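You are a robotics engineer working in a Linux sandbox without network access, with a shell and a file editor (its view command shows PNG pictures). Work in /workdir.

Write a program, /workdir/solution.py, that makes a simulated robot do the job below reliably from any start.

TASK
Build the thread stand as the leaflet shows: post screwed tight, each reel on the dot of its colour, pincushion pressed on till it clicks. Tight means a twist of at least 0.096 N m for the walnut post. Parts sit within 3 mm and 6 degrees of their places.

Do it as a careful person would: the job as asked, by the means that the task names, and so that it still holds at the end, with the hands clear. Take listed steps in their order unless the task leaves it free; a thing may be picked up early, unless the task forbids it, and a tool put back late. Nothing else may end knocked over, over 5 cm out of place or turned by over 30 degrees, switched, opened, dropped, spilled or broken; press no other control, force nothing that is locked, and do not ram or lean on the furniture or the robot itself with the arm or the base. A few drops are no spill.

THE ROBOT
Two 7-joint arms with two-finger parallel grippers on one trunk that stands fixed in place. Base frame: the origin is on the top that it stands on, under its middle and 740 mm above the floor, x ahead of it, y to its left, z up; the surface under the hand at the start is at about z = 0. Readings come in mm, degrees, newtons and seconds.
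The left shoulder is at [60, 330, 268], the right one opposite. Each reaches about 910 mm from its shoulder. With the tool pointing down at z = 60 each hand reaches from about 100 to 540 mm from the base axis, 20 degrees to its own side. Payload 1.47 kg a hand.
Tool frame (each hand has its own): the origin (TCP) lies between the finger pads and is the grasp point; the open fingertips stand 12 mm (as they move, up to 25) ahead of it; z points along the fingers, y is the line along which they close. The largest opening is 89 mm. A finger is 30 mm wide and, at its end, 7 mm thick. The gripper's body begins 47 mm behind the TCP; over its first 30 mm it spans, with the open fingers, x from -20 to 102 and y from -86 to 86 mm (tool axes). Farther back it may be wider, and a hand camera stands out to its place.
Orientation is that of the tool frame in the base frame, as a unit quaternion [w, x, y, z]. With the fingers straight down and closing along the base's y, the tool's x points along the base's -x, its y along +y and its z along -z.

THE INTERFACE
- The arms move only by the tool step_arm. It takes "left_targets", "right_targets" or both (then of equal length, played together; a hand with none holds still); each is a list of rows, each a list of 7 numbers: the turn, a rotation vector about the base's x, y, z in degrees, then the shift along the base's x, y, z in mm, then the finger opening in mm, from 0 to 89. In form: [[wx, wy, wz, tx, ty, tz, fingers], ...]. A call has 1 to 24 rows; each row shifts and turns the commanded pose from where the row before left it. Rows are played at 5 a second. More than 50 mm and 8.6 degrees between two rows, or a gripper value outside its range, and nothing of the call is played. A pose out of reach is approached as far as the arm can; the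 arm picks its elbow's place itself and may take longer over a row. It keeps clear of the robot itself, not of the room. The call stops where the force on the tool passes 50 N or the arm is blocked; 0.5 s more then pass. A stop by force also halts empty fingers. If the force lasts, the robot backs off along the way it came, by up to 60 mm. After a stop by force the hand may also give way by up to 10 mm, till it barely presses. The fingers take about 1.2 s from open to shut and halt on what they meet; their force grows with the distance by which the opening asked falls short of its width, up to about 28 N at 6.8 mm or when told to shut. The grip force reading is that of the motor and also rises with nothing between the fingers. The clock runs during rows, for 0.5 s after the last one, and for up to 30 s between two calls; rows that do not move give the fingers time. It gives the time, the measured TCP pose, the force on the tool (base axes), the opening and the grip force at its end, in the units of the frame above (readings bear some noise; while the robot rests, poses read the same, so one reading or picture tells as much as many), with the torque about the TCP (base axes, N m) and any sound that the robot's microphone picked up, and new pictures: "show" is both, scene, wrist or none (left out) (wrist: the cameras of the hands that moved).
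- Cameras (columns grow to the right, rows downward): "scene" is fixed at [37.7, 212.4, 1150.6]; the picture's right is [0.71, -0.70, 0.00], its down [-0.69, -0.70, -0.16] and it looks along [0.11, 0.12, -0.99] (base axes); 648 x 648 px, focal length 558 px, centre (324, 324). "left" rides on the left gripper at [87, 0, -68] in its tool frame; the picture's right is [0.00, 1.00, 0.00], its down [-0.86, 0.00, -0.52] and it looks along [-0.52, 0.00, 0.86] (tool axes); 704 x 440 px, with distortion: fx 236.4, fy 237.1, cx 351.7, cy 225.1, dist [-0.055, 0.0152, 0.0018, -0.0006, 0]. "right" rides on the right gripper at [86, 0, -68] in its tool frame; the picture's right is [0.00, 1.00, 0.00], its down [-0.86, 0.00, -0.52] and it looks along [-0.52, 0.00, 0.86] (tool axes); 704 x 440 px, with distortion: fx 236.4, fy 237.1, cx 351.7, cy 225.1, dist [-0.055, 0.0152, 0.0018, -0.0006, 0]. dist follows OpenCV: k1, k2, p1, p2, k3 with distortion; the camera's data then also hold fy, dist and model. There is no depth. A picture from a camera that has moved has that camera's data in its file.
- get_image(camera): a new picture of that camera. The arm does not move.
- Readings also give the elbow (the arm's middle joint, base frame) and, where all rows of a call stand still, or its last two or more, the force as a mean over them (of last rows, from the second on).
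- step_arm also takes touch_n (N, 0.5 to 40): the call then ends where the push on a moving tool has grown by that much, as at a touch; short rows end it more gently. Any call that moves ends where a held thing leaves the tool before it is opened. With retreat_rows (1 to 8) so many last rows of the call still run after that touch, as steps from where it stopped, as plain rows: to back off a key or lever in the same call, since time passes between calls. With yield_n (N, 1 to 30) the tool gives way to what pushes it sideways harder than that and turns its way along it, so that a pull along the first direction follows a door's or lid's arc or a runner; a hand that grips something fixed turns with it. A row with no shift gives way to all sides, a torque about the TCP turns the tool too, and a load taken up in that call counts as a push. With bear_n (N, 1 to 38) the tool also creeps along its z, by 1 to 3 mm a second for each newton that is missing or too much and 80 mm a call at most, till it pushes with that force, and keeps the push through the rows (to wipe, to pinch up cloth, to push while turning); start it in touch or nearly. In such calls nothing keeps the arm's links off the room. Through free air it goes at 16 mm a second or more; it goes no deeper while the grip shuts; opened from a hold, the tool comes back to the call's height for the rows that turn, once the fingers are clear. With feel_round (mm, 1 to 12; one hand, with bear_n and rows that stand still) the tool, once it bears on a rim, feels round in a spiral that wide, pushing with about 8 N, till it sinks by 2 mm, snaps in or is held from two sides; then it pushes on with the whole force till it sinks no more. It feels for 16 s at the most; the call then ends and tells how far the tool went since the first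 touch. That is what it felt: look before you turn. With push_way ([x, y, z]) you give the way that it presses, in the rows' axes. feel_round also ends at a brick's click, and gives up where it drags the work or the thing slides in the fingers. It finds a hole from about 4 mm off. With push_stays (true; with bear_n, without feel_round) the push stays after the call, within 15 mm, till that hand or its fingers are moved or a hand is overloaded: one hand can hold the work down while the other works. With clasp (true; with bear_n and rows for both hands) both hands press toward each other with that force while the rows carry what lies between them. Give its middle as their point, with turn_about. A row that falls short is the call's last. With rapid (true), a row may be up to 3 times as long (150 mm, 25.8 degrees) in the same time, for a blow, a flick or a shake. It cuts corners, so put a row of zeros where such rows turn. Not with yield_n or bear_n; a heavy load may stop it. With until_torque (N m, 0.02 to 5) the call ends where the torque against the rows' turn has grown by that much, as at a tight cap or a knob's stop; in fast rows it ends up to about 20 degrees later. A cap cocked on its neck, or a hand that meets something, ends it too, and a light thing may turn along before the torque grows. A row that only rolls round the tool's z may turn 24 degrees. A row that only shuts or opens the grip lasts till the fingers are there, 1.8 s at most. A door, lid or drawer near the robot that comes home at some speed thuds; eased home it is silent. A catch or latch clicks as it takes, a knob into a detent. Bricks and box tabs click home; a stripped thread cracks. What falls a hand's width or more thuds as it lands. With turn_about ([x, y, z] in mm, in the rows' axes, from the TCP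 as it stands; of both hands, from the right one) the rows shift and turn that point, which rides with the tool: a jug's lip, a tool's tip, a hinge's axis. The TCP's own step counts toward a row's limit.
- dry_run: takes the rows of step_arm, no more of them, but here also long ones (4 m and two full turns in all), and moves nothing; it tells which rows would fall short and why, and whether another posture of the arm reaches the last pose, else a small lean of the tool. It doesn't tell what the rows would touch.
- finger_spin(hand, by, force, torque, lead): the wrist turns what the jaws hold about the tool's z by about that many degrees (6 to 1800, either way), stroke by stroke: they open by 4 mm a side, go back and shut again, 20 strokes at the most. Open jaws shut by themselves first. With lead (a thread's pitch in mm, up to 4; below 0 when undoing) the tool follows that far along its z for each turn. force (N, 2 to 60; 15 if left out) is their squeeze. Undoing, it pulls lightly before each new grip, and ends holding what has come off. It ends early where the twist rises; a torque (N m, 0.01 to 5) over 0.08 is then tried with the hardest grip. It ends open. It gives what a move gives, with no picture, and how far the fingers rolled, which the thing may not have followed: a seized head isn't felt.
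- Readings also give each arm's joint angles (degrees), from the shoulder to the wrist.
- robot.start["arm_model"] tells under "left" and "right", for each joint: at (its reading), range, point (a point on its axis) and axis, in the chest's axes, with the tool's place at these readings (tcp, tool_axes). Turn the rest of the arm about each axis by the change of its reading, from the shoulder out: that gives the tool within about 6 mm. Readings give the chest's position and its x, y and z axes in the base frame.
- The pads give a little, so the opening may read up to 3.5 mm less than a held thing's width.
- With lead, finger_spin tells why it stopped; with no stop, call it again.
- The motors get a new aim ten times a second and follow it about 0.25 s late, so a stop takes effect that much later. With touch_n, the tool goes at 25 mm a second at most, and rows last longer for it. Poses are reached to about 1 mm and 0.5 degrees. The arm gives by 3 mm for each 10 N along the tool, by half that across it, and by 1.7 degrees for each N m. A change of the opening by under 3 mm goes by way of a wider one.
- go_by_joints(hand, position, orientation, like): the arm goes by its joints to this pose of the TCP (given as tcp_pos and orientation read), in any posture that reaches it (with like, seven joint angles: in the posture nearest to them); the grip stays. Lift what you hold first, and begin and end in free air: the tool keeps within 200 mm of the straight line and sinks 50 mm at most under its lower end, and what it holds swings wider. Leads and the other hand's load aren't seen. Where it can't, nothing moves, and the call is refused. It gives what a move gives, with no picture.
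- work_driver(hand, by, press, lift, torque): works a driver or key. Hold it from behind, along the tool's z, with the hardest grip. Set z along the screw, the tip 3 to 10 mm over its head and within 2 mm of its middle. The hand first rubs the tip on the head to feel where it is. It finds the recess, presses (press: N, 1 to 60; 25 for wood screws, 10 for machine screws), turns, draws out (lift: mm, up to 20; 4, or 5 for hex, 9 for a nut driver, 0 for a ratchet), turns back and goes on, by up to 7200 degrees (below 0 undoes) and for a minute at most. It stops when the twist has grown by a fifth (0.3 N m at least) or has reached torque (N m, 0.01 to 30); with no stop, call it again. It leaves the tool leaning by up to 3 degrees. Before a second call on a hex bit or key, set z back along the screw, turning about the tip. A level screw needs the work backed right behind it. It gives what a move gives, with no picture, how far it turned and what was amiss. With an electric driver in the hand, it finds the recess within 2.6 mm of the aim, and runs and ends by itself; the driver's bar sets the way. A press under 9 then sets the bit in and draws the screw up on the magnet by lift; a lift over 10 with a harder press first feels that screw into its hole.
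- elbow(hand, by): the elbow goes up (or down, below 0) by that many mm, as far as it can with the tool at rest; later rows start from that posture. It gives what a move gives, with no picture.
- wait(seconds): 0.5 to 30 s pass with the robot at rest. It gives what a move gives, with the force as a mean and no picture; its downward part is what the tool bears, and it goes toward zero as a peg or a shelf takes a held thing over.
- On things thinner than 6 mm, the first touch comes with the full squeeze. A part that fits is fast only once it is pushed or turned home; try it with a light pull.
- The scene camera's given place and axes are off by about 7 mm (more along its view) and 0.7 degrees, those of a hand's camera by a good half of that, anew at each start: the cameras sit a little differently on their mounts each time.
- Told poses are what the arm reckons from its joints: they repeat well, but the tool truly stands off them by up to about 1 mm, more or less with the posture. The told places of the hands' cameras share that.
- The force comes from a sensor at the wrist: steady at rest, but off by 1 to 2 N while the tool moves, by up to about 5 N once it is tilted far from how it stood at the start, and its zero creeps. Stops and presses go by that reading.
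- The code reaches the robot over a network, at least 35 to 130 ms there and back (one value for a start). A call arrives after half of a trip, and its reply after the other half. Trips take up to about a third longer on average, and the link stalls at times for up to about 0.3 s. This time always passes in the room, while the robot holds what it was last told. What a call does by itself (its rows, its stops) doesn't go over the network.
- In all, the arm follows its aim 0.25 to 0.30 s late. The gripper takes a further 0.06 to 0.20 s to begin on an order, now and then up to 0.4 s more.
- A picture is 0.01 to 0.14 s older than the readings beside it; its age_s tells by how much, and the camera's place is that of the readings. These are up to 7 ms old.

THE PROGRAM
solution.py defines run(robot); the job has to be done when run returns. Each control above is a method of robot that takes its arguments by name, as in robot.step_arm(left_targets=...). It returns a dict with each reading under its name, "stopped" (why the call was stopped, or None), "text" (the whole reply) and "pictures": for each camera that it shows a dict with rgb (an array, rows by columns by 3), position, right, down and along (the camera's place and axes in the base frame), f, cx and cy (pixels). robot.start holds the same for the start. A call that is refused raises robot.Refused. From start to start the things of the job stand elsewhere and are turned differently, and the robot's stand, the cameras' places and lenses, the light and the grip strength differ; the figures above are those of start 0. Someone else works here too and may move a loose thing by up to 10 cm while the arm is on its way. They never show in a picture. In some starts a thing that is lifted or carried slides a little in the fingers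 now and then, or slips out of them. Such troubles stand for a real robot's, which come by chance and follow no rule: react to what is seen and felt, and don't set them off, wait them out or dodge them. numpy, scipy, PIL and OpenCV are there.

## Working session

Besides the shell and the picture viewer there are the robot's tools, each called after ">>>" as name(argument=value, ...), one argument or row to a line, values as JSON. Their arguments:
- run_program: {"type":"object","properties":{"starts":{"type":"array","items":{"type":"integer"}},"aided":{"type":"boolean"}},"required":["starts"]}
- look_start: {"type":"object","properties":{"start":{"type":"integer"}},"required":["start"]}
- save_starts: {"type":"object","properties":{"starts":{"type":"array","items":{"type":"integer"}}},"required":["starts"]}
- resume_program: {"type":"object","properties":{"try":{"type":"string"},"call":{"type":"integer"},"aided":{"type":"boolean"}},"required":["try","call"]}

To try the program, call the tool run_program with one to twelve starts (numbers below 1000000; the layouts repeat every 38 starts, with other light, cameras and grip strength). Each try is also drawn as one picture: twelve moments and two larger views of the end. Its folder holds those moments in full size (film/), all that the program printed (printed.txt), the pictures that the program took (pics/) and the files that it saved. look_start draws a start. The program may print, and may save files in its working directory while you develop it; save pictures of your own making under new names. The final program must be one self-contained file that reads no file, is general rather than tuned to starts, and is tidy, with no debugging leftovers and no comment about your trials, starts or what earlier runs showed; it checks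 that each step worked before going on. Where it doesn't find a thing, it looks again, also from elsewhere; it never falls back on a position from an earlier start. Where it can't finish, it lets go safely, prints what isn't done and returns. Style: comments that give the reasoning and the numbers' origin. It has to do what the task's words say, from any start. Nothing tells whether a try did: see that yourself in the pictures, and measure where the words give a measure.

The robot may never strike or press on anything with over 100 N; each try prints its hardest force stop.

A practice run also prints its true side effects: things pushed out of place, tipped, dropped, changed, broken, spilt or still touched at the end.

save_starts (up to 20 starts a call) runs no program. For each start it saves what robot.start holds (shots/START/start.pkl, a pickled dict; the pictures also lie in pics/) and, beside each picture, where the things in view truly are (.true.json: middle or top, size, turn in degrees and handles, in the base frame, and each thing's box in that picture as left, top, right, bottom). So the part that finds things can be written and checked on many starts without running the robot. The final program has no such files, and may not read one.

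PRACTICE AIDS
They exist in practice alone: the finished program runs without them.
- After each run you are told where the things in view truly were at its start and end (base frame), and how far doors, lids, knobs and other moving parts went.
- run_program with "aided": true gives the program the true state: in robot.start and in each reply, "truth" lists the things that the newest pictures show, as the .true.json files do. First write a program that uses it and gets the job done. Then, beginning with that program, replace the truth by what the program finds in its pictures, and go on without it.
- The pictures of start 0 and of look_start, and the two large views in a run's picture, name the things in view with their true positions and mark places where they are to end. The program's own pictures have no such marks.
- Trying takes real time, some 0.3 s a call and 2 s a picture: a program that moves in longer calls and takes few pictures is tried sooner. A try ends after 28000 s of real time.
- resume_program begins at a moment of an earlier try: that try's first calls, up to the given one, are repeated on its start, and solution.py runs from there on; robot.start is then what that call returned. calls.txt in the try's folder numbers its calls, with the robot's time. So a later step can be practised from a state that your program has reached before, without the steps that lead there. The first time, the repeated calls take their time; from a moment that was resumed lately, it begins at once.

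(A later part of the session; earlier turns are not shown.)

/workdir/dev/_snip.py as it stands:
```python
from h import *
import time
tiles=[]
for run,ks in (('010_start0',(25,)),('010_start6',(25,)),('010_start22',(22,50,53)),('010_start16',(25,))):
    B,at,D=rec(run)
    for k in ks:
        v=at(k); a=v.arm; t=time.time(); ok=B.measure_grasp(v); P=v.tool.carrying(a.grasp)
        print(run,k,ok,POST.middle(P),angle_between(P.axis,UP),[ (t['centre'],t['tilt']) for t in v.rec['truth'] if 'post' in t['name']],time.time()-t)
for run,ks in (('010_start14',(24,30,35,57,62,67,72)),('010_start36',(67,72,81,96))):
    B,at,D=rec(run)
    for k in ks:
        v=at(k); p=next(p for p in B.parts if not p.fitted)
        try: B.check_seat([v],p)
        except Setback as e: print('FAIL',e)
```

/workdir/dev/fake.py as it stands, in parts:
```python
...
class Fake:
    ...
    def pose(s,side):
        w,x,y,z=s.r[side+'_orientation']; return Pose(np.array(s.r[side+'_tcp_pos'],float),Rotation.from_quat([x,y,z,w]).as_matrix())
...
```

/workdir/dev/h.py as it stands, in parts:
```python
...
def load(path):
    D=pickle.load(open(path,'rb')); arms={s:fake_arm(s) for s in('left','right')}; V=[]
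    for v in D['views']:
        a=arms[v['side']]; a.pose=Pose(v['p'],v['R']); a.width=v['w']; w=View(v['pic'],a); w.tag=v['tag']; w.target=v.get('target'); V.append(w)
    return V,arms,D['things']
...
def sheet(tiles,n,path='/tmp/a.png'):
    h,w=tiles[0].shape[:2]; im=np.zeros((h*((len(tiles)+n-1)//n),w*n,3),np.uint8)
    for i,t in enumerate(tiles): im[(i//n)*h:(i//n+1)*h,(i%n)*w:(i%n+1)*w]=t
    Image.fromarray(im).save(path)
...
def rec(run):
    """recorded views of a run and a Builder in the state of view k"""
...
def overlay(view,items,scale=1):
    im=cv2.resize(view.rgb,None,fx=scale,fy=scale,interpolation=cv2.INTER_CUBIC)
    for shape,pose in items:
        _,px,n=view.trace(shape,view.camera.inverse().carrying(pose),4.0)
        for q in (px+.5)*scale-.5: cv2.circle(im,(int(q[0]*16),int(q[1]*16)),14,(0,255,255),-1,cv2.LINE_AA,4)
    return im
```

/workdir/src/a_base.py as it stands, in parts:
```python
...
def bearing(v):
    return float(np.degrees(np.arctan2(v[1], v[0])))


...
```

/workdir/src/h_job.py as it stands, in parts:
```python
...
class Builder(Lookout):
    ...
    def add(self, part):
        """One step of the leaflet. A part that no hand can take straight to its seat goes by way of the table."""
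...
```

```bash
cd /workdir; cat runs/011_start11/printed.txt; ls runs/011_start11 runs/011_start33 runs/011_start6; tail -5 runs/011_start11/log.txt; tail -3 runs/011_start11/calls.txt; echo; cut -c1-210 runs/011_start1/log.txt | grep -v " dry \| reach " | head -150
```

```text
runs/011_start11:
calls.txt
film
film.png
log.txt
pics
printed.txt
solution.py

runs/011_start33:
calls.txt
film
film.png
log.txt
pics
printed.txt
solution.py

runs/011_start6:
log.txt
pics
printed.txt
solution.py
48s #43 v7 swings 125 90 [198.8 158.4 -0.0]
111s #92 v17 cal right 5 0.88 [208.4 159.2 0.0] [6.0 2.8 -9.6] [0.1 0.3 0.3]
151s #118 v22 cal left 5 0.82 [209.2 159.3 0.0] [-5.4 1.2 -0.7] [-0.4 0.1 0.4]
116 148.6 s dry_run
117 151.3 s step_arm
118 151.5 s get_image

48s #46 v7 swings 125 90 [242.3 195.4 -0.0]
102s #90 v17 cal right 5 0.85 [246.3 199.8 0.0] [0.1 -3.3 -7.2] [-0.1 0.5 0.0]
190s #116 v22 cal left 5 0.84 [245.9 198.9 0.0] [1.1 6.0 -0.6] [-0.1 -0.1 -0.0]
190s #116 v22 found tier 0.87 [232.4 28.4 21.1] 0.00 [0.0 0.0 0.0 0.0]
190s #116 v22 found pincushion 0.77 [162.8 -289.9 20.7] 0.00 [0.0 0.0 0.0 0.0]
190s #116 v22 found post 0.66 [202.4 -176.8 65.0] 0.00 [0.0 0.0 0.0 0.0]
190s #116 v22 found green reel 1.00 [84.7 670.1 21.2] 0.00 [20.6 6.1 -20.6 -6.1]
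190s #116 v22 found blue reel 0.90 [341.2 643.4 24.0] 0.00 [-70.8 -16.4 70.8 16.4]
190s #116 v22 found red reel 0.89 [287.8 419.8 19.7] 0.00 [-6.1 28.9 6.1 -28.9]
190s #116 v22 found yellow reel 0.83 [317.3 527.2 21.0] 0.00 [5.3 -23.2 -5.3 23.2]
190s #116 v22 found thimble 0.52 [135.4 613.5 8.9] 0.00 [0.0 0.0 0.0 0.0]
190s #116 v22 found thimble 0.47 [283.6 243.9 27.0] 3.72 [0.0 0.0 0.0 0.0]
230s #123 v22 plan post left True 0.45 r527 th-74 roll74 t0
235s #126 v23 examine post 0.69 0.62 [202.2 -175.8 64.2] 0.00
235s #126 v23 neighbour pincushion 0.79
238s #128 v24 examine post 0.71 0.65 [201.8 -175.8 63.5] 0.00
243s #130 v24 grip post 22.80 [-0.4 -0.7 0.1]
246s #133 v24 mount post r229 th-35 roll-25 t-0
250s #136 v25 grasp post 0.67 0.67 22.80 [-0.1 -0.5 -0.4] [-1.0 -0.0 0.3]
250s #136 v25 stand foot 0.84 [-0.3 -0.1 -0.3] [-0.0 0.2 0.1]
256s #139 v26 grasp post 0.66 0.66 22.80 [0.1 0.0 0.4] [0.1 0.0 0.0]
256s #139 v26 stand foot 0.85 [0.0 0.3 0.2] [-0.1 0.1 -0.0]
258s #141 v26 aim [-0.1 0.3 8.9] [0.1 -0.3 0.2]
261s #142 v26 slide post [-0.1 0.3 -0.6] [-0.7 0.0 0.3] 22.80 stopped in row 7 (left hand): the force 
264s #145 v27 stand foot 0.83 [-0.2 -0.5 -0.3] [-0.0 0.2 0.0]
264s #145 v27 sits post 0.63 [-0.1 0.4 -0.4] [-0.0 0.0 -0.0]
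268s #149 v28 stand foot 0.82 [0.1 0.0 -0.1] [-0.2 0.1 -0.0]
268s #149 v28 sits post 0.66 [-0.0 0.4 -0.6] [0.0 -0.0 -0.0]
324s #152 v28 spin [-0.6 1.0 -4.5] fingers rolled: 900.0 | strokes: 6
371s #153 v28 spin [-0.8 1.3 -6.8] fingers rolled: 509.0 | strokes: 5 | stopped: the twist at the wrist rose to the torque asked for
376s #156 v29 stand foot 0.86 [-0.3 -0.1 -0.5] [0.1 0.0 0.0]
376s #156 v29 sits post 0.72 [0.2 0.1 -0.7] [0.0 -0.0 -0.0]
390s #164 v29 plan green reel left True 0.59 r341 th85 roll-85 t-10
394s #167 v30 examine green reel 0.83 0.76 [84.5 669.7 20.8] 0.00
394s #167 v30 tint [21.5 3.2 -21.5 -3.2]
394s #167 v30 neighbour thimble 0.59
397s #169 v31 examine green reel 0.81 0.73 [85.0 669.6 22.0] 0.00
397s #169 v31 tint [25.0 2.8 -25.0 -2.8]
401s #171 v31 grip green reel 31.90 [-0.2 -0.0 0.1]
404s #174 v31 mount green reel r277 th-37 roll-43 t-10
409s #177 v32 grasp green reel 0.74 0.74 31.90 [0.1 -1.3 -0.4] [0.0 -0.0 -0.1]
409s #177 v32 stand foot 0.86 [0.4 0.6 -0.2] [-0.0 -0.0 0.1]
415s #180 v33 grasp green reel 0.75 0.75 31.90 [-0.1 0.5 0.1] [0.0 -0.0 1.8]
415s #180 v33 stand foot 0.84 [-0.3 0.1 0.0] [-0.1 0.0 0.0]
418s #182 v33 aim [-0.5 0.0 51.8] [0.5 -0.0 0.2]
425s #184 v33 slide green reel [0.7 -0.2 0.9] [-0.1 -0.5 0.3] 31.90 stopped in row 5 (left hand): the force 
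428s #187 v34 stand foot 0.81 [-0.2 -0.3 0.2] [-0.0 -0.0 -0.1]
428s #187 v34 sits green reel 0.83 [0.8 -0.7 1.4] [0.0 0.0 -0.7]
438s #194 v34 plan blue reel left True 0.59 r247 th21 roll-21 t-10
442s #197 v35 examine blue reel 0.89 0.82 [287.1 418.2 21.0] 0.00
442s #197 v35 tint [-5.2 25.9 5.2 -25.9]
442s #197 v35 neighbour yellow reel 0.64
442s #197 v35 neighbour thimble 0.23
442s #197 v35 found thimble 0.56 [267.6 147.9 24.4] 98.00 [0.0 0.0 0.0 0.0]
446s #199 v36 examine blue reel 0.85 0.77 [287.1 417.9 21.8] 0.00
446s #199 v36 tint [-4.7 26.0 4.7 -26.0]
450s #201 v36 grip blue reel 31.90 [-0.4 -0.2 0.0]
453s #204 v36 mount blue reel r242 th-23 roll33 t-10
456s #207 v37 grasp blue reel 0.65 0.65 31.90 [-0.1 0.5 0.3] [0.0 0.0 0.0]
456s #207 v37 stand foot 0.82 [-0.2 -0.5 -0.5] [-0.0 0.1 0.2]
461s #210 v38 grasp blue reel 0.65 0.65 31.90 [-0.1 -0.0 0.1] [0.0 0.0 0.0]
461s #210 v38 stand foot 0.84 [-0.1 -0.2 0.1] [-0.0 -0.1 -0.0]
464s #212 v38 aim [0.2 -0.2 52.4] [-0.1 0.0 0.0]
472s #214 v38 slide blue reel [0.2 0.1 1.5] [-0.2 -0.2 0.1] 31.90 stopped in row 5 (left hand): the force 
475s #217 v39 stand foot 0.84 [0.2 0.1 -0.6] [-0.0 -0.0 -0.1]
475s #217 v39 sits blue reel 0.79 [0.4 0.3 1.6] [0.0 0.0 -0.3]
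486s #224 v39 plan red reel left False 1.54 r421 th48 roll-48 t0
490s #227 v40 examine red reel 0.81 0.74 [340.9 642.8 22.7] 0.00
490s #227 v40 tint [-51.5 -11.6 51.5 11.6]
490s #227 v40 neighbour yellow reel 0.63
493s #229 v41 examine red reel 0.81 0.76 [340.1 642.9 21.7] 0.00
493s #229 v41 tint [-46.2 -9.7 46.2 9.7]
497s #231 v41 grip red reel 31.90 [-0.2 -0.6 -0.1]
500s #234 v41 set down red reel r397 th-34 roll94 t0 [389.8 109.7 44.6]
506s #237 v42 grasp red reel 0.59 0.59 31.90 [1.3 0.5 0.2] [-0.0 0.0 -0.1]
511s #239 v42 set [0.3 -0.1 1.0] [-0.6 -0.3 0.2] stopped in row 10 (left hand): the force
540s #255 v42 plan red reel right True 0.87 r549 th53 roll-8 t0
543s #258 v43 examine red reel 0.84 0.77 [390.5 109.6 21.0] 0.00
543s #258 v43 tint [-34.1 -3.1 34.1 3.1]
543s #258 v43 neighbour thimble -0.01
543s #258 v43 found thimble 0.57 [218.8 175.4 24.0] 97.45 [0.0 0.0 0.0 0.0]
547s #260 v44 examine red reel 0.82 0.73 [390.7 109.8 22.0] 0.00
547s #260 v44 tint [-32.4 -0.8 32.4 0.8]
552s #262 v44 grip red reel 31.20 [0.3 -0.2 0.2]
554s #265 v44 mount red reel r583 th75 roll35 t0
558s #268 v45 grasp red reel 0.70 0.70 31.20 [0.3 -0.1 0.6] [0.0 0.0 0.0]
558s #268 v45 stand foot 0.82 [0.9 0.9 0.1] [-0.1 -0.1 -0.2]
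564s #271 v46 grasp red reel 0.66 0.66 31.20 [-0.6 0.3 0.0] [0.0 0.0 0.0]
564s #271 v46 stand foot 0.81 [-0.1 0.0 0.3] [-0.0 -0.1 0.0]
566s #273 v46 aim [-0.6 -0.2 51.3] [-0.4 0.2 0.1]
574s #275 v46 slide red reel [0.5 0.9 1.4] [0.2 -0.1 0.7] 31.20 stopped in row 5 (right hand): the force
577s #278 v47 stand foot 0.80 [0.3 -0.0 -0.0] [-0.0 -0.2 -0.0]
577s #278 v47 sits red reel 0.84 [0.6 0.7 1.7] [-0.0 -0.0 1.7]
600s #292 v47 plan yellow reel left True 0.59 r326 th37 roll-37 t-10
604s #295 v48 examine yellow reel 0.70 0.63 [316.7 526.1 21.2] 0.00
604s #295 v48 tint [4.2 -21.3 -4.2 21.3]
606s #297 v49 examine yellow reel 0.73 0.69 [316.9 526.0 22.1] 0.00
606s #297 v49 tint [4.2 -21.8 -4.2 21.8]
610s #299 v49 grip yellow reel 31.60 [-0.2 -0.3 0.4]
613s #302 v49 mount yellow reel r225 th-48 roll-52 t-10
618s #305 v50 grasp yellow reel 0.75 0.75 31.60 [0.7 -1.3 -0.3] [0.0 -0.0 -0.0]
618s #305 v50 stand foot 0.83 [0.3 -0.4 -1.1] [0.0 0.1 0.1]
624s #308 v51 grasp yellow reel 0.70 0.70 31.60 [-0.4 0.5 0.1] [-0.0 -0.0 0.1]
624s #308 v51 stand foot 0.80 [-0.2 -0.1 -0.1] [0.0 0.1 -0.1]
626s #310 v51 aim [-0.1 -0.0 51.9] [0.2 -0.1 0.2]
634s #312 v51 slide yellow reel [-0.0 -0.2 1.0] [-0.4 -0.2 0.6] 31.60 stopped in row 5 (left hand): the force 
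637s #315 v52 stand foot 0.80 [-0.2 0.0 -0.7] [0.1 0.2 0.1]
637s #315 v52 sits yellow reel 0.75 [-0.2 -1.6 2.0] [0.0 0.0 1.3]
646s #322 v52 plan tier left True 0.31 r347 th-60 roll60 t0
651s #325 v53 examine tier 0.91 0.84 [232.1 29.1 21.1] 0.00
651s #325 v53 neighbour thimble -0.06
651s #325 v53 found thimble 0.85 [263.7 190.3 26.5] 3.70 [0.0 0.0 0.0 0.0]
654s #327 v54 examine tier 0.92 0.87 [231.8 29.3 21.3] 0.00
658s #329 v54 grip tier 24.00 [-0.5 -0.4 0.3]
661s #332 v54 mount tier r228 th-35 roll35 t0
664s #335 v55 grasp tier 0.00 0.22 24.00 [-1.2 -0.3 -14.4] [-0.0 12.3 0.2]
664s #335 v55 SETBACK the tier is not seen in the hand
667s #338 v55 set down tier r433 th-40 roll80 t0 [390.0 50.0 35.5]
670s #341 v56 grasp tier 0.00 0.28 24.00 [3.0 0.3 -14.9] [0.0 -13.5 0.2]
677s #342 v56 set [0.7 -0.0 0.6] [-0.1 -0.6 0.5] stopped in row 23 (left hand): the force
681s #346 v56 plan tier left True 0.31 r433 th-40 roll85 t0
684s #349 v57 examine tier 0.88 0.81 [390.7 48.7 12.6] 0.00
687s #351 v58 examine tier 0.87 0.79 [390.8 48.6 13.2] 0.00
691s #353 v58 grip tier 24.00 [-0.3 -0.1 0.5]
693s #356 v58 mount tier r227 th-35 roll41 t-0
696s #359 v59 grasp tier 0.00 0.23 24.00 [1.9 -0.7 -15.4] [0.0 -14.6 0.2]
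696s #359 v59 SETBACK the tier is not seen in the hand
700s #362 v59 set down tier r433 th-40 roll80 t0 [389.8 49.8 35.2]
703s #365 v60 grasp tier 0.00 0.28 24.00 [2.1 0.2 -14.8] [0.1 -13.4 0.9]
709s #366 v60 set [0.2 -0.2 0.5] [0.5 -0.4 1.0] stopped in row 22 (left hand): the force
712s #370 v60 plan tier left True 0.31 r433 th-40 roll85 t0
715s #373 v61 examine tier 0.89 0.82 [390.6 49.1 12.5] 0.00
715s #373 v61 neighbour thimble -0.22
715s #373 v61 found thimble 0.73 [259.5 182.3 26.7] 0.00 [0.0 0.0 0.0 0.0]
718s #375 v62 examine tier 0.88 0.81 [390.4 48.9 12.9] 0.00
722s #377 v62 grip tier 23.60 [0.2 -0.5 0.5]
725s #380 v62 mount tier r228 th-35 roll46 t0
728s #383 v63 grasp tier 0.00 0.00 23.60 [-0.8 1.0 0.5] [0.0 0.0 -0.1]
728s #383 v63 SETBACK the tier is not seen in the hand
732s #386 v63 set down tier r433 th-40 roll80 t-0 [390.0 50.0 35.1]
735s #389 v64 grasp tier 0.00 0.20 23.60 [-0.7 -0.3 -15.0] [-0.2 12.0 2.1]
741s #390 v64 set [0.6 0.4 0.3] [0.0 -0.2 1.3] stopped in row 23 (left hand): the force
744s #394 v64 plan tier left True 0.29 r433 th-40 roll85 t0
747s #397 v65 examine tier 0.89 0.82 [391.2 49.6 12.6] 0.00
747s #397 v65 neighbour thimble 0.00
747s #397 v65 found thimble 0.57 [143.7 189.7 10.0] 179.15 [0.0 0.0 0.0 0.0]
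750s #399 v66 examine tier 0.88 0.80 [391.2 49.5 12.8] 0.00
755s #401 v66 grip tier 23.20 [0.0 -0.1 0.8]
758s #404 v66 mount tier r228 th-35 roll51 t0
760s #407 v67 grasp tier 0.00 0.19 23.20 [10.2 -0.7 -15.1] [0.5 -19.6 2.3]
```

```bash
cd /workdir; cut -c1-200 runs/011_start1/log.txt | grep -v " dry \| reach \| tint \| grasp tier\|examine tier\|set down tier\|grip tier\|mount tier\| set \[" | sed -n '128,330p'; python - <<'E'
import json,glob
f=sorted(glob.glob('/workdir/shots/1/pics/*.true.json'))
seen=set()
for g in f:
    d=json.load(open(g))
    for t in (d if isinstance(d,list) else d.get('things',d)):
        if t['name'] not in seen:
            seen.add(t['name']); print(t['name'],t.get('centre'))
E
```

```text
922s #526 v87 grip thimble 18.00 [0.7 -0.3 0.7]
924s #529 v87 mount thimble r254 th-43 roll-57 t0
929s #532 v88 grasp thimble 0.67 0.67 18.00 [-0.6 -0.6 0.3] [0.0 -0.0 -0.0]
929s #532 v88 stand tier 0.75 [0.3 0.2 0.2] [0.1 0.0 0.0]
934s #535 v89 grasp thimble 0.71 0.71 18.00 [-0.2 -0.1 0.2] [0.0 -0.0 -0.0]
934s #535 v89 stand tier 0.67 [-0.1 0.2 0.2] [0.0 0.1 -0.0]
936s #537 v89 aim [-0.6 0.4 17.5] [0.0 0.5 0.3]
939s #538 v89 slide thimble [1.0 -0.6 0.0] [0.4 -0.4 1.5] 18.00 stopped in row 12 (left hand): the force
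943s #541 v90 stand tier 0.68 [-0.4 -0.1 0.1] [0.0 0.1 0.8]
943s #541 v90 sits thimble 0.67 [0.7 0.3 0.4] [0.0 0.0 -0.0]
943s #541 v90 SETBACK neither hand can take the thimble
992s #566 v94 stand tier 0.65 [0.9 1.6 -0.1] [-0.3 -0.1 0.2]
992s #566 v94 on pin thimble 0.19 [-1.0 14.7 8.8]
1085s #626 v107 found thimble 0.58 [-101.5 41.1 8.3] 97.92 [0.0 0.0 0.0 0.0]
1116s #633 v107 straighten the robot refused go_by_joints: it found no way there; nothing moved
1116s #683 v107 plan thimble right False 3.00 None
1157s #695 v107 straighten the robot refused go_by_joints: it found no way there; nothing moved
1157s #745 v107 plan thimble left False 3.15 None
1157s #745 v107 SETBACK neither hand can take the thimble
1199s #757 v107 straighten the robot refused go_by_joints: it found no way there; nothing moved
1199s #762 v107 SETBACK the right arm finds no place to look from
1282s #824 v120 found thimble 0.49 [208.6 672.8 9.9] 0.00 [0.0 0.0 0.0 0.0]
1301s #831 v120 plan thimble left True 2.49 r374 th67 roll23 t0
1307s #834 v121 examine thimble 0.68 0.61 [207.3 672.1 10.5] 0.00
1310s #836 v122 examine thimble 0.66 0.56 [207.3 672.8 12.1] 0.00
1314s #838 v122 grip thimble 18.80 [-0.1 -0.5 0.5]
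1317s #841 v122 mount thimble r206 th-25 roll-85 t-0
1324s #845 v123 grasp thimble 0.77 0.77 18.80 [-0.9 -1.3 -0.4] [-0.0 -0.0 -0.0]
1324s #845 v123 stand tier 0.69 [-0.3 -1.8 0.0] [0.1 0.1 0.0]
1328s #848 v124 grasp thimble 0.78 0.78 18.80 [-0.7 0.2 -0.0] [-0.0 -0.0 -0.0]
1328s #848 v124 stand tier 0.70 [-0.2 -0.0 0.0] [0.1 0.1 -0.0]
1330s #850 v124 aim [-0.3 -0.4 16.6] [0.2 0.0 0.0]
1334s #851 v124 slide thimble [0.7 0.0 -0.4] [-0.6 -0.8 1.2] 18.80 stopped in row 11 (left hand): the force
1337s #854 v125 stand tier 0.74 [-0.3 -0.0 0.2] [-0.0 0.1 0.0]
1337s #854 v125 sits thimble 0.59 [0.7 0.4 0.3] [-0.0 0.0 -0.0]
1337s #904 v125 plan pincushion left True 1.34 None
1371s #916 v125 plan pincushion right True 2.23 r116 th21 roll-6 t-28
1376s #919 v126 examine pincushion 0.77 0.77 [163.6 -284.6 22.4] 6.00
1378s #921 v127 examine pincushion 0.81 0.71 [164.5 -284.4 23.4] 8.01
1378s #921 v127 SETBACK the pincushion does not lie as it seemed
1405s #983 v127 plan pincushion left True 1.31 None
1424s #1013 v127 plan pincushion left False 1.68 r619 th-80 roll-71 t53
1435s #1016 v128 examine pincushion 0.93 0.86 [164.1 -286.6 23.4] 7.97
1438s #1018 v129 examine pincushion 0.93 0.86 [164.6 -286.8 23.9] 9.36
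1443s #1020 v129 grip pincushion 45.10 [-0.5 0.3 0.3]
1450s #1034 v129 straighten the robot refused go_by_joints: it found no way there; nothing moved
1454s #1035 v129 SETBACK there is no place to set the pincushion down
1456s #1038 v129 set down pincushion r473 th-88 roll-52 t60 [78.7 -142.7 38.4]
1462s #1041 v130 grasp pincushion 0.73 0.73 45.10 [-0.6 -0.9 0.4] [0.0 0.0 0.0]
1478s #1051 v130 plan pincushion left True 0.29 r482 th-89 roll89 t0
1483s #1054 v131 examine pincushion 0.96 0.89 [66.2 -152.7 23.1] 0.00
1485s #1056 v132 examine pincushion 0.95 0.87 [66.2 -153.0 23.4] 0.00
1490s #1058 v132 grip pincushion 45.10 [-0.4 -0.0 0.9]
1493s #1061 v132 mount pincushion r228 th-35 roll35 t-0
1497s #1064 v133 grasp pincushion 0.67 0.67 45.10 [1.8 0.8 -1.2] [0.0 0.0 -0.7]
1497s #1064 v133 stand tier 0.55 [-0.2 0.5 0.0] [-0.1 0.1 -0.0]
1500s #1067 v134 grasp pincushion 0.64 0.76 45.10 [-1.9 -0.4 0.8] [0.0 5.2 -0.7]
1500s #1067 v134 stand tier 0.61 [0.0 0.4 -0.3] [-0.0 0.0 0.0]
1503s #1069 v134 aim [0.0 0.5 14.8] [0.1 -0.1 0.1]
1504s #1070 v134 slide pincushion [0.6 -0.9 14.2] [-1.0 0.3 0.9] 45.10 stopped in row 3 (left hand): the force 
1510s #1071 v134 feel [1.9 0.0 2.4] [-1.3 -0.2 6.5] left joints allow a turn about the tool's z of: [270.0, -190.0] | the left tool went since the first touch: [1.5, 0.6, -11.7] | stopped in row 3 (le
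1511s #1072 v134 slide pincushion [0.3 -0.3 2.4] [-0.7 0.1 1.0] 45.10 stopped in row 4 (left hand): the force 
1514s #1073 v134 press 10 [250.2 199.7 164.5] [-4.2 1.5 8.9] left joints allow a turn about the tool's z of: [270.0, -190.0]
1517s #1074 v134 press 16 [250.2 199.8 164.4] [-6.7 3.0 14.8] left joints allow a turn about the tool's z of: [270.0, -190.0]
1519s #1075 v134 press 24 [250.4 199.7 164.2] [-10.2 3.7 23.0] left joints allow a turn about the tool's z of: [270.0, -190.0]
1522s #1076 v134 SOUND heard: snap
1522s #1076 v134 press 32 [250.0 199.7 163.1] [-14.1 5.2 30.6] left joints allow a turn about the tool's z of: [270.0, -190.0] | heard: snap
1527s #1079 v135 stand tier 0.61 [0.1 -0.3 -0.6] [-0.1 0.1 -0.1]
1527s #1079 v135 sits pincushion 0.82 [-1.9 -0.3 0.7] [-0.0 -0.0 -0.2]
1546s #1093 v138 stand tier 0.73 [0.0 -0.3 -0.4] [-0.1 0.1 -0.2]
1546s #1093 v138 sits thimble 0.54 [-0.3 1.2 1.3] [-0.0 -0.0 -1.1]
1546s #1093 v138 stand tier 0.56 [-0.1 0.5 -0.2] [-0.1 0.1 2.0]
1546s #1093 v138 sits thimble 0.27 [0.5 0.3 -0.0] [-0.0 -0.0 -1.6]
1546s #1093 v138 SETBACK the thimble is not seen in its seat
1570s #1111 v142 stand tier 0.30 [-0.5 -2.5 -1.1] [-0.0 0.0 -6.8]
1570s #1111 v142 stand anew tier 0.37 [-1.9 -3.3 0.7] [-0.1 0.2 -39.3]
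1570s #1111 v142 on pin thimble 0.22 [-0.3 -1.5 2.0]
1570s #1111 v142 found thimble 0.48 [204.9 148.7 8.3] 98.00 [0.0 0.0 0.0 0.0]
1570s #1111 v142 SETBACK neither hand can take the thimble
1624s #1139 v147 stand tier 0.23 [-1.5 3.1 -0.6] [0.0 -0.0 0.8]
1624s #1139 v147 stand anew tier 0.23 [-1.5 3.1 -0.6] [0.0 -0.0 0.8]
1624s #1139 v147 SETBACK the tier is not where it was
1713s #1200 v160 found thimble 0.51 [279.3 158.9 10.7] 0.00 [0.0 0.0 0.0 0.0]
1738s #1206 v160 plan thimble right False 3.10 r531 th64 roll71 t60
1743s #1209 v161 examine thimble 0.81 0.74 [278.5 163.1 11.1] 0.00
1745s #1211 v162 examine thimble 0.72 0.00 [281.6 163.6 10.7] 0.00
1745s #1211 v162 SETBACK the thimble is not where it was seen
1749s #1212 v162 SOUND heard: pop
1785s #1228 v163 SOUND heard: snap
1785s #1228 v163 SETBACK the left arm stopped on its way: it fell short
1846s #1283 v176 found thimble 0.44 [274.1 214.1 10.4] 0.00 [0.0 0.0 0.0 0.0]
1846s #1283 v176 SETBACK neither hand can take the thimble
1886s #1299 v177 SETBACK the left arm stopped on its way: it fell short
1950s #1354 v190 found thimble 0.58 [278.5 239.9 9.4] 0.00 [0.0 0.0 0.0 0.0]
1950s #1354 v190 SETBACK neither hand can take the thimble
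1995s #1370 v191 SETBACK the left arm stopped on its way: it fell short
1997s #1371 v191 IMPASSE the thimble is not to be seen
2010s #1377 v191 END ['thimble'] cpu 302.20
iron stand foot [245.0, 200.0, 33.0]
cotton reel [340.0, 643.0, 21.0]
round tier [231.0, 30.0, 21.0]
steel thimble [207.0, 673.0, 11.0]
walnut post [201.0, -175.0, 64.0]
pincushion [162.0, -286.0, 22.0]
thread stand leaflet [610.0, 244.0, 133.0]
tier board [231.0, -55.0, 10.0]
gingham napkin [559.0, -197.0, 20.0]
spool board [205.0, 480.0, 4.0]
```

```bash
cd /workdir; for d in runs/009_* runs/010_* ; do echo == $d; grep -h "pincushion\|press\|feel\|SOUND" $d/log.txt | grep -v "found\|neighbour\|examine\|reach\|plan" | tail -12 | sed 's/left joints allow[^|]*|//; s/right joints allow[^|]*|//' | cut -c1-260; done; grep "#1071" runs/011_start1/log.txt
```

```text
== runs/009_start0
215s #141 v27 feel [-2.8 1.7 -1.9] [0.5 -0.0 6.6] t: 215.3 | left_tcp_pos: [241.4, 201.7, 110.8] | left_orientation: [-0.005, 0.94, -0.34, 0.004] | left_ft_force: [0.9, -0.7, 0.1] | left_mean force: [0.46, -0.02, 6.6] | left_moment: [0.0, 0.04, 0.0] | left_gri
383s #209 v37 END ['green reel', 'blue reel', 'red reel', 'yellow reel', 'tier', 'thimble', 'thimble', 'pincushion'] cpu 96.03
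== runs/009_start14
1079s #898 v83 END ['yellow reel', 'tier', 'thimble', 'thimble', 'pincushion'] cpu 143.80
== runs/009_start22
377s #198 v37 END ['green reel', 'blue reel', 'red reel', 'yellow reel', 'tier', 'thimble', 'thimble', 'pincushion'] cpu 94.03
== runs/009_start6
211s #138 v27 feel [-2.4 -2.1 -1.5] [-1.1 0.2 5.6] t: 210.9 | left_tcp_pos: [195.0, 148.2, 110.8] | left_orientation: [0.004, 0.996, -0.001, -0.084] | left_ft_force: [-4.1, -5.4, -1.1] | left_mean force: [-1.15, 0.23, 5.6] | left_moment: [-0.04, 0.03, 0.02] | 
393s #205 v37 END ['green reel', 'blue reel', 'red reel', 'yellow reel', 'tier', 'thimble', 'thimble', 'pincushion'] cpu 110.40
== runs/010_start0
1803s #1233 v266 END ['post', 'green reel', 'blue reel', 'red reel', 'yellow reel', 'tier', 'thimble', 'thimble', 'pincushion'] cpu 574.24
== runs/010_start14
688s #421 v70 grasp pincushion 2 0.82 [-0.1 -0.5 0.1] [0.0 0.0 0.0]
690s #423 v71 grasp pincushion 2 0.83 [0.1 -0.1 -0.2] [0.0 0.0 0.0]
693s #425 v71 slide pincushion [0.6 0.9 14.2] [-0.3 0.1 0.8] stopped in row 4 (right hand): the force 
699s #426 v71 feel [0.6 -0.9 1.3] [-0.4 0.6 5.9]  the right tool went since the first touch: [0.0, -1.8, -12.8] | heard: snap | stopped in row 3 (right hand): it sank and bears again, or is held from two sides; the commanded pose is now the measured one
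700s #427 v71 slide pincushion [0.0 0.2 1.3] [-1.9 0.9 0.8] stopped in row 3 (right hand): the force 
703s #428 v71 press 10 [255.0 -197.9 164.6] [-4.5 -1.5 9.3] right joints allow a turn about the tool's z of: [100.0, -270.0]
705s #429 v71 press 15 [255.0 -197.8 164.6] [-6.0 -2.9 14.1] right joints allow a turn about the tool's z of: [100.0, -270.0]
707s #430 v71 press 20 [255.1 -197.9 164.5] [-7.6 -3.5 18.8] right joints allow a turn about the tool's z of: [100.0, -270.0]
709s #431 v71 press 25 [255.1 -197.8 164.5] [-9.6 -4.6 24.0] right joints allow a turn about the tool's z of: [100.0, -270.0]
712s #432 v71 press 30 [255.2 -197.7 164.5] [-11.4 -4.6 29.4] right joints allow a turn about the tool's z of: [100.0, -270.0]
714s #433 v71 press 36 [255.3 -197.7 164.4] [-13.7 -5.7 34.9] right joints allow a turn about the tool's z of: [100.0, -270.0]
718s #436 v72 sits pincushion 0.83 [-1.0 -0.5 -0.1] [-0.0 -0.0 -87.2]
== runs/010_start16
735s #446 v77 grasp pincushion 2 0.80 [-1.5 0.6 -0.2] [0.0 4.1 0.9]
736s #448 v78 grasp pincushion 2 0.79 [0.1 0.4 -0.3] [0.0 0.0 0.5]
739s #450 v78 slide pincushion [1.2 0.2 12.4] [0.4 0.7 -0.1] stopped in row 5 (left hand): the force  
742s #451 v78 feel [0.8 0.5 1.0] [1.1 2.7 2.7]  the left tool went since the first touch: [-0.5, 0.4, -0.8] | heard: snap | stopped in row 3 (left hand): it sank and bears again, or is held from two sides; the commanded pose is now the measured one
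743s #452 v78 slide pincushion [0.0 0.0 1.0] [-1.4 0.5 0.2] stopped in row 3 (left hand): the force  
746s #453 v78 press 10 [243.8 199.4 164.1] [-5.0 3.5 9.4] left joints allow a turn about the tool's z of: [270.0, -190.0]
748s #454 v78 press 15 [243.8 199.3 164.1] [-7.2 4.9 14.2] left joints allow a turn about the tool's z of: [270.0, -190.0]
750s #455 v78 press 20 [243.9 199.2 164.1] [-9.7 6.3 19.3] left joints allow a turn about the tool's z of: [270.0, -190.0]
752s #456 v78 press 25 [244.0 199.1 164.1] [-12.0 7.8 24.3] left joints allow a turn about the tool's z of: [270.0, -190.0]
755s #457 v78 press 30 [244.2 199.0 164.0] [-14.1 9.3 29.2] left joints allow a turn about the tool's z of: [270.0, -190.0]
757s #458 v78 press 36 [244.9 198.8 162.8] [-15.9 9.7 34.2] left joints allow a turn about the tool's z of: [270.0, -190.0]
761s #461 v79 sits pincushion 0.82 [-1.7 0.1 -0.5] [0.0 0.0 -88.4]
== runs/010_start22
427s #381 v58 END ['green reel', 'blue reel', 'red reel', 'yellow reel', 'tier', 'thimble', 'thimble', 'pincushion'] cpu 122.44
== runs/010_start36
1008s #607 v110 slide pincushion [0.1 0.6 14.2] [-1.1 -1.2 1.9] stopped in row 5 (right hand): the force 
1014s #608 v110 feel [1.3 -1.0 0.9] [-1.3 -1.4 6.9]  the right tool went since the first touch: [1.0, -1.7, -13.0] | heard: snap | stopped in row 3 (right hand): it sank and bears again, or is held from two sides; the commanded pose is now the measured one
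1016s #609 v110 slide pincushion [0.0 0.1 0.8] [-1.6 -0.7 1.7] stopped in row 3 (right hand): the force 
1018s #610 v110 press 10 [546.8 -73.3 163.3] [-5.3 -2.0 8.8] right joints allow a turn about the tool's z of: [180.0, -200.0]
1020s #611 v110 press 15 [546.8 -73.2 163.3] [-7.8 -3.1 13.9] right joints allow a turn about the tool's z of: [180.0, -200.0]
1023s #612 v110 press 20 [546.9 -73.2 163.3] [-10.2 -4.1 18.9] right joints allow a turn about the tool's z of: [180.0, -200.0]
1025s #613 v110 press 25 [547.0 -73.1 163.2] [-12.9 -5.2 24.3] right joints allow a turn about the tool's z of: [180.0, -200.0]
1027s #614 v110 press 30 [547.2 -73.1 163.5] [-15.5 -6.3 29.0] right joints allow a turn about the tool's z of: [180.0, -200.0]
1030s #615 v110 press 36 [547.6 -73.0 162.4] [-18.1 -6.6 34.5] right joints allow a turn about the tool's z of: [180.0, -200.0]
1034s #618 v111 sits pincushion 0.71 [2.2 -0.5 -0.7] [1.4 -6.2 -26.2]
1034s #618 v111 SETBACK the pincushion does not sit right
1034s #618 v111 END ['pincushion'] cpu 193.57
== runs/010_start6
2085s #1430 v304 END ['post', 'green reel', 'blue reel', 'red reel', 'yellow reel', 'tier', 'thimble', 'thimble', 'pincushion'] cpu 699.11
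1510s #1071 v134 feel [1.9 0.0 2.4] [-1.3 -0.2 6.5] left joints allow a turn about the tool's z of: [270.0, -190.0] | the left tool went since the first touch: [1.5, 0.6, -11.7] | stopped in row 3 (left hand): it sank and bears again, or is held from two sides; the commanded pose is now the measured one
```

```bash
cd /workdir; cut -c1-200 runs/011_start35/log.txt | grep -v " dry \| reach \| tint \| stand \| aim " | head -230
```

```text
38s #38 v7 swings 125 90 [497.2 -44.7 0.0]
90s #81 v17 cal right 5 0.87 [492.7 -50.0 0.0] [2.3 0.5 3.5] [-0.2 0.5 -0.4]
164s #107 v22 cal left 5 0.86 [492.5 -52.1 0.0] [2.4 -3.2 -0.2] [-0.1 0.6 -0.0]
164s #107 v22 found tier 0.75 [821.0 9.7 18.6] 5.85 [0.0 0.0 0.0 0.0]
164s #107 v22 found pincushion 0.91 [653.4 44.2 22.6] 3.85 [0.0 0.0 0.0 0.0]
164s #107 v22 found post 0.58 [875.0 -100.7 64.5] 0.00 [0.0 0.0 0.0 0.0]
164s #107 v22 found green reel 0.99 [162.5 -102.0 28.9] 0.00 [-3.9 39.4 3.9 -39.4]
164s #107 v22 found blue reel 0.99 [266.2 3.3 18.8] 0.00 [42.1 1.1 -42.1 -1.1]
164s #107 v22 found red reel 0.94 [340.6 -2.1 19.6] 0.00 [5.7 -24.0 -5.7 24.0]
164s #107 v22 found yellow reel 0.89 [107.8 123.2 22.1] 4.29 [-72.5 -14.0 72.5 14.0]
164s #107 v22 found thimble 0.61 [132.1 -29.3 10.5] 0.00 [0.0 0.0 0.0 0.0]
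164s #107 v22 found thimble 0.45 [66.3 -212.9 10.0] 0.00 [0.0 0.0 0.0 0.0]
219s #119 v22 plan post right True 2.15 r838 th16 roll-1 t40
224s #122 v23 examine post 0.79 0.72 [875.7 -99.1 64.2] 0.00
227s #124 v24 examine post 0.80 0.73 [875.7 -99.0 64.8] 0.00
233s #126 v24 grip post 22.80 [0.3 -0.2 -0.1]
236s #129 v24 mount post r507 th33 roll-33 t40
241s #132 v25 grasp post 0.85 0.85 22.80 [-0.0 -0.1 -0.4] [-0.2 -0.0 0.1]
246s #135 v26 grasp post 0.83 0.83 22.80 [0.0 0.1 -0.2] [-0.0 -0.0 0.0]
251s #138 v26 slide post [0.3 -0.3 0.3] [0.1 -0.4 -0.5] 22.80 stopped in row 7 (right hand): the force
255s #141 v27 sits post 0.74 [-1.3 -0.2 0.0] [0.0 -0.0 -0.0]
263s #149 v28 sits post 0.72 [0.2 0.0 -0.3] [-0.0 0.0 0.2]
329s #152 v28 spin [-0.7 -0.7 -3.9] fingers rolled: 900.0 | strokes: 7
376s #153 v28 spin [-0.0 -0.3 -5.7] fingers rolled: 523.0 | strokes: 6 | stopped: the twist at the wrist rose to the torque asked for
380s #156 v29 sits post 0.72 [0.1 0.1 0.5] [-0.0 0.0 -0.0]
380s #158 v29 plan green reel right True 0.59 r393 th58 roll-58 t-10
387s #161 v30 examine green reel 0.85 0.78 [267.6 3.5 18.6] 0.00
387s #161 v30 neighbour yellow reel 0.90
387s #161 v30 neighbour thimble 0.54
389s #163 v31 examine green reel 0.83 0.75 [269.8 3.0 21.5] 0.00
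393s #165 v31 grip green reel 31.60 [0.3 0.1 -0.6]
396s #168 v31 mount green reel r565 th34 roll-24 t-10
400s #171 v32 grasp green reel 0.45 0.62 30.80 [-0.4 0.4 -1.0] [0.0 -2.5 0.7]
405s #174 v33 grasp green reel 0.56 0.75 30.80 [-3.8 -0.3 2.1] [0.0 2.1 -0.5]
416s #178 v33 slide green reel [0.7 -0.4 0.5] [0.3 0.4 0.0] 30.80 stopped in row 5 (right hand): the force
419s #181 v34 sits green reel 0.85 [0.3 -0.6 -0.1] [0.0 0.0 0.0]
419s #183 v34 plan blue reel right True 0.59 r251 th65 roll-65 t-10
429s #186 v35 examine blue reel 0.91 0.84 [162.9 -101.9 28.0] 0.00
429s #186 v35 neighbour thimble 0.59
429s #186 v35 neighbour thimble 0.53
431s #188 v36 examine blue reel 0.85 0.72 [163.7 -101.8 29.3] 0.00
435s #190 v36 grip blue reel 32.00 [0.2 0.3 -0.1]
438s #193 v36 mount blue reel r509 th38 roll62 t-10
442s #196 v37 grasp blue reel 0.71 0.71 32.00 [-0.1 0.3 0.1] [-0.0 0.0 -0.0]
449s #199 v38 grasp blue reel 0.72 0.72 32.00 [0.3 0.4 0.6] [-0.0 0.0 0.0]
459s #203 v38 slide blue reel [-0.0 -0.2 1.1] [0.1 1.5 0.0] 32.00 stopped in row 5 (right hand): the force
462s #206 v39 sits blue reel 0.81 [0.0 -0.3 0.3] [-0.0 0.0 -0.0]
462s #208 v39 plan red reel right True 0.95 r456 th84 roll-84 t6
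471s #211 v40 examine red reel 0.85 0.78 [108.8 123.2 21.5] 3.77
471s #211 v40 neighbour thimble 0.66
473s #213 v41 examine red reel 0.80 0.71 [109.7 123.0 20.9] 0.00
477s #215 v41 grip red reel 31.60 [0.1 0.2 -0.4]
480s #218 v41 mount red reel r468 th31 roll59 t10
485s #221 v42 grasp red reel 0.68 0.68 31.60 [0.6 0.8 -0.0] [-0.0 -0.0 0.0]
491s #224 v43 grasp red reel 0.74 0.74 31.60 [-0.1 0.1 0.7] [0.0 0.0 0.0]
502s #228 v43 slide red reel [0.3 -0.2 0.8] [0.5 0.4 -0.1] 31.60 stopped in row 5 (right hand): the force
505s #231 v44 sits red reel 0.70 [0.1 -0.6 0.2] [0.0 -0.0 -0.0]
505s #233 v44 plan yellow reel right True 0.59 r434 th49 roll-34 t-10
514s #236 v45 examine yellow reel 0.78 0.71 [342.0 -1.8 20.4] 0.00
516s #238 v46 examine yellow reel 0.77 0.70 [342.6 -1.8 21.1] 0.00
521s #240 v46 grip yellow reel 31.60 [-0.1 0.1 -0.1]
524s #243 v46 mount yellow reel r527 th27 roll-107 t-10
529s #246 v47 grasp yellow reel 0.66 0.66 31.60 [0.5 -0.5 0.8] [-0.0 0.0 -0.2]
534s #249 v48 grasp yellow reel 0.70 0.70 31.60 [0.0 -0.3 -0.1] [-0.0 0.0 -0.0]
538s #252 v48 slide yellow reel [0.3 0.4 49.4] [-0.1 -0.4 -0.2] 31.60 stopped in row 4 (right hand): the force
559s #253 v48 feel [-1.5 -1.9 -2.7] [-0.6 -0.3 6.2] right joints allow a turn about the tool's z of: [110.0, -320.0] | the right tool went since the first touch: [-2.0, -2.1, -3.3]
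559s #253 v48 SETBACK the yellow reel does not find its pin
563s #256 v48 set down yellow reel r507 th14 roll-14 t-10 [552.9 -210.8 43.9]
567s #259 v49 grasp yellow reel 0.70 0.70 30.80 [-2.4 1.0 2.3] [-0.0 0.0 -0.1]
572s #261 v49 set [0.5 0.3 -0.3] [0.2 0.4 -0.2] stopped in row 11 (right hand): the forc
575s #265 v49 plan yellow reel right True 0.59 r509 th14 roll-14 t-10
582s #268 v50 examine yellow reel 0.77 0.70 [552.6 -210.1 20.3] 0.00
584s #270 v51 examine yellow reel 0.74 0.65 [553.1 -210.2 21.2] 0.00
589s #272 v51 grip yellow reel 30.80 [0.3 0.4 -0.5]
592s #275 v51 mount yellow reel r527 th28 roll-108 t-10
596s #278 v52 grasp yellow reel 0.65 0.65 30.80 [1.0 -0.6 0.6] [-0.0 0.0 -0.0]
602s #281 v53 grasp yellow reel 0.68 0.68 30.80 [-0.2 -0.9 0.1] [-0.0 0.0 -0.0]
612s #285 v53 slide yellow reel [-0.0 -0.0 0.8] [0.2 0.2 0.4] 30.80 stopped in row 5 (right hand): the force
615s #288 v54 sits yellow reel 0.74 [-0.5 -0.4 0.1] [0.0 -0.0 0.0]
615s #290 v54 plan tier right False 2.93 r824 th24 roll6 t37
623s #293 v55 examine tier 0.93 0.86 [820.8 12.4 18.6] 6.34
626s #295 v56 examine tier 0.93 0.87 [820.6 12.3 18.8] 6.27
630s #297 v56 grip tier 24.00 [-0.4 0.5 3.6]
633s #300 v56 set down tier r543 th6 roll-6 t40 [599.3 -270.0 35.7]
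637s #303 v57 grasp tier 0.00 0.30 24.00 [-3.6 -0.2 -16.4] [-0.2 10.6 1.8]
642s #305 v57 set [-0.2 -0.1 -4.4] [0.2 0.6 -0.5] 
646s #309 v57 plan tier right True 0.29 r559 th6 roll-6 t0
649s #312 v58 examine tier 0.87 0.80 [614.5 -269.3 12.1] 0.00
651s #314 v59 examine tier 0.87 0.79 [614.6 -269.3 12.6] 0.00
655s #316 v59 grip tier 24.00 [0.5 0.5 0.2]
658s #319 v59 mount tier r515 th33 roll-96 t0
662s #322 v60 grasp tier 0.00 0.35 24.00 [4.4 -1.0 -15.9] [-0.0 -14.6 -0.4]
665s #325 v61 grasp tier 0.33 0.33 24.00 [-0.3 0.4 0.6] [-0.0 0.0 2.8]
671s #328 v61 slide tier [0.4 0.7 23.8] [0.4 0.8 -0.3] 24.00 stopped in row 12 (right hand): the forc
674s #331 v62 sits tier 0.80 [0.1 -0.4 -0.6] [0.0 0.0 -8.4]
674s #331 v62 SETBACK the tier is not seen in its seat
691s #347 v67 on pin tier 0.75 [0.2 -0.0 -0.5]
691s #349 v67 plan tier right True 0.31 r514 th33 roll-33 t-0
707s #352 v68 examine tier 0.83 0.76 [493.0 -52.9 108.3] 0.00
709s #354 v69 examine tier 0.80 0.70 [493.2 -53.0 108.7] 0.00
713s #356 v69 grip tier 23.60 [0.0 0.3 0.0]
716s #358 v69 WIDTH tier 23.60 0.00 [493.0 -53.2 171.4] 
716s #359 v69 mount tier r515 th33 roll-24 t-0
717s #361 v69 SETBACK the right arm stopped on its way: stopped in row 1 (right hand): the held thing left the tool; the commanded pose is now the measured one
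738s #378 v74 on pin tier 0.75 [0.1 0.1 -0.3]
738s #380 v74 plan tier right True 0.29 r514 th33 roll-33 t-0
753s #383 v75 examine tier 0.84 0.77 [492.9 -52.7 108.5] 0.00
755s #385 v76 examine tier 0.79 0.69 [493.0 -52.8 108.7] 0.00
759s #387 v76 grip tier 23.20 [0.4 0.3 -0.2]
762s #390 v76 mount tier r514 th33 roll-19 t0
764s #393 v77 grasp tier 0.72 0.72 23.20 [-0.0 0.1 0.4] [-0.0 -0.0 0.1]
767s #396 v78 grasp tier 0.74 0.74 23.20 [0.2 -0.1 0.0] [-0.0 -0.0 0.1]
776s #399 v78 slide tier [0.1 0.4 0.1] [0.2 0.9 0.3] 23.20 stopped in row 23 (right hand): the forc
779s #402 v79 sits tier 0.74 [0.3 0.0 -0.1] [-0.0 0.0 0.1]
779s #404 v79 plan thimble right True 1.15 r309 th77 roll-77 t-0
785s #407 v80 examine thimble 0.75 0.68 [133.1 -28.8 11.1] 0.00
787s #409 v81 examine thimble 0.77 0.72 [133.2 -29.0 10.9] 0.00
791s #411 v81 grip thimble 18.40 [0.2 0.5 -0.0]
794s #414 v81 mount thimble r548 th30 roll-50 t0
798s #416 v81 WIDTH thimble 18.40 0.00 [406.3 -1.7 212.6] stopped in row 14 (right hand): the held thing left the tool; the commanded pose is now th
798s #416 v81 SOUND heard: thud
798s #416 v81 SETBACK the right arm stopped on its way: stopped in row 14 (right hand): the held thing left the tool; the commanded pose is now the measured one
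846s #444 v86 found thimble 0.70 [217.9 26.9 12.5] 178.45 [0.0 0.0 0.0 0.0]
846s #444 v86 SETBACK neither hand can take the thimble
919s #471 v91 found thimble 0.65 [217.8 29.0 11.7] 178.60 [0.0 0.0 0.0 0.0]
919s #471 v91 SETBACK neither hand can take the thimble
971s #488 v96 found thimble 0.54 [218.0 29.1 11.5] 178.59 [0.0 0.0 0.0 0.0]
971s #488 v96 SETBACK neither hand can take the thimble
1099s #566 v114 found thimble 0.46 [555.4 -40.8 24.1] 98.61 [0.0 0.0 0.0 0.0]
1099s #566 v114 SETBACK neither hand can take the thimble
1137s #587 v119 on pin thimble 0.28 [-3.0 -1.2 -2.4]
1223s #646 v132 found thimble 0.54 [567.0 -76.0 24.7] 98.00 [0.0 0.0 0.0 0.0]
1246s #701 v132 plan thimble right False 13.08 None
1282s #755 v132 plan thimble left False 14.19 None
1282s #755 v132 SETBACK neither hand can take the thimble
1337s #781 v137 on pin thimble 0.20 [-3.4 -1.2 -2.1]
1423s #842 v150 found thimble 0.42 [931.4 -393.9 10.0] 0.00 [0.0 0.0 0.0 0.0]
1423s #844 v150 plan thimble right False 4.03 r861 th-4 roll4 t50
1443s #848 v151 examine thimble 0.37 0.37 [913.7 -406.5 8.4] 97.59
1443s #848 v151 SETBACK the thimble is not where it was seen
1532s #917 v167 found thimble 0.39 [217.2 28.9 10.7] 178.57 [0.0 0.0 0.0 0.0]
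1532s #917 v167 SETBACK neither hand can take the thimble
1675s #999 v185 found thimble 0.53 [867.1 -394.2 8.4] 97.22 [0.0 0.0 0.0 0.0]
1675s #999 v185 SETBACK neither hand can take the thimble
1701s #1014 v188 IMPASSE the thimble is not to be seen
1711s #1018 v188 END ['thimble', 'thimble', 'pincushion'] cpu 360.66
```

```bash
cd /workdir/dev; cat run.sh; ./run.sh <<'E'
from h import *
B,at,D=rec('011_start1')
for k in (135,138,142,147,160,161,162):
    v=at(k); print(k,v.rec['t'],v.rec['side'],B.foot.pose.p,bearing(B.foot.pose.R[:,0]),[ (t['name'],t['centre']) for t in v.rec['truth'] if 'thimble' in t['name'] or 'foot' in t['name']])
tiles=[]
for k in (136,137,138,161,162,163):
    v=at(k); tiles.append(overlay(v,[(p.shape,p.pose) for p in B.parts if p.pose and p.kind in('thimble','tier','pincushion')]))
sheet(tiles,2)
E
```

```text
#!/bin/bash
# run a snippet from stdin with h.py loaded
cd /workdir/dev; cat > _snip.py; python _snip.py
135 1527.2 left [245.92 199.82   1.26] -89.10250191278098 [('iron stand foot', [245.0, 200.0, 33.0]), ('steel thimble', [245.0, 242.0, 114.0]), ('steel thimble', [245.0, 160.0, 114.0])]
138 1546.1 left [246.05 199.51   3.73] -89.19757564017485 [('iron stand foot', [245.0, 200.0, 33.0]), ('steel thimble', [245.0, 242.0, 114.0]), ('steel thimble', [245.0, 160.0, 114.0])]
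142 1569.9 left [246.03 199.81  28.8 ] -87.38502620815588 [('iron stand foot', [245.0, 200.0, 33.0]), ('steel thimble', [245.0, 242.0, 114.0])]
147 1624.0 right [244.2  196.57  63.18] -126.78586570917786 [('iron stand foot', [245.0, 200.0, 33.0]), ('steel thimble', [245.0, 242.0, 114.0]), ('steel thimble', [246.0, 160.0, 114.0])]
160 1713.0 right [244.2  196.57  63.18] -126.78586570917786 [('iron stand foot', [245.0, 200.0, 33.0]), ('steel thimble', [245.0, 242.0, 114.0]), ('steel thimble', [246.0, 160.0, 114.0])]
161 1742.6 right [244.2  196.57  63.18] -126.78586570917786 [('iron stand foot', [245.0, 200.0, 33.0]), ('steel thimble', [245.0, 242.0, 114.0]), ('steel thimble', [246.0, 160.0, 114.0])]
162 1744.8 right [244.2  196.57  63.18] -126.78586570917786 [('iron stand foot', [245.0, 200.0, 33.0]), ('steel thimble', [245.0, 242.0, 114.0]), ('steel thimble', [245.0, 160.0, 114.0])]
```

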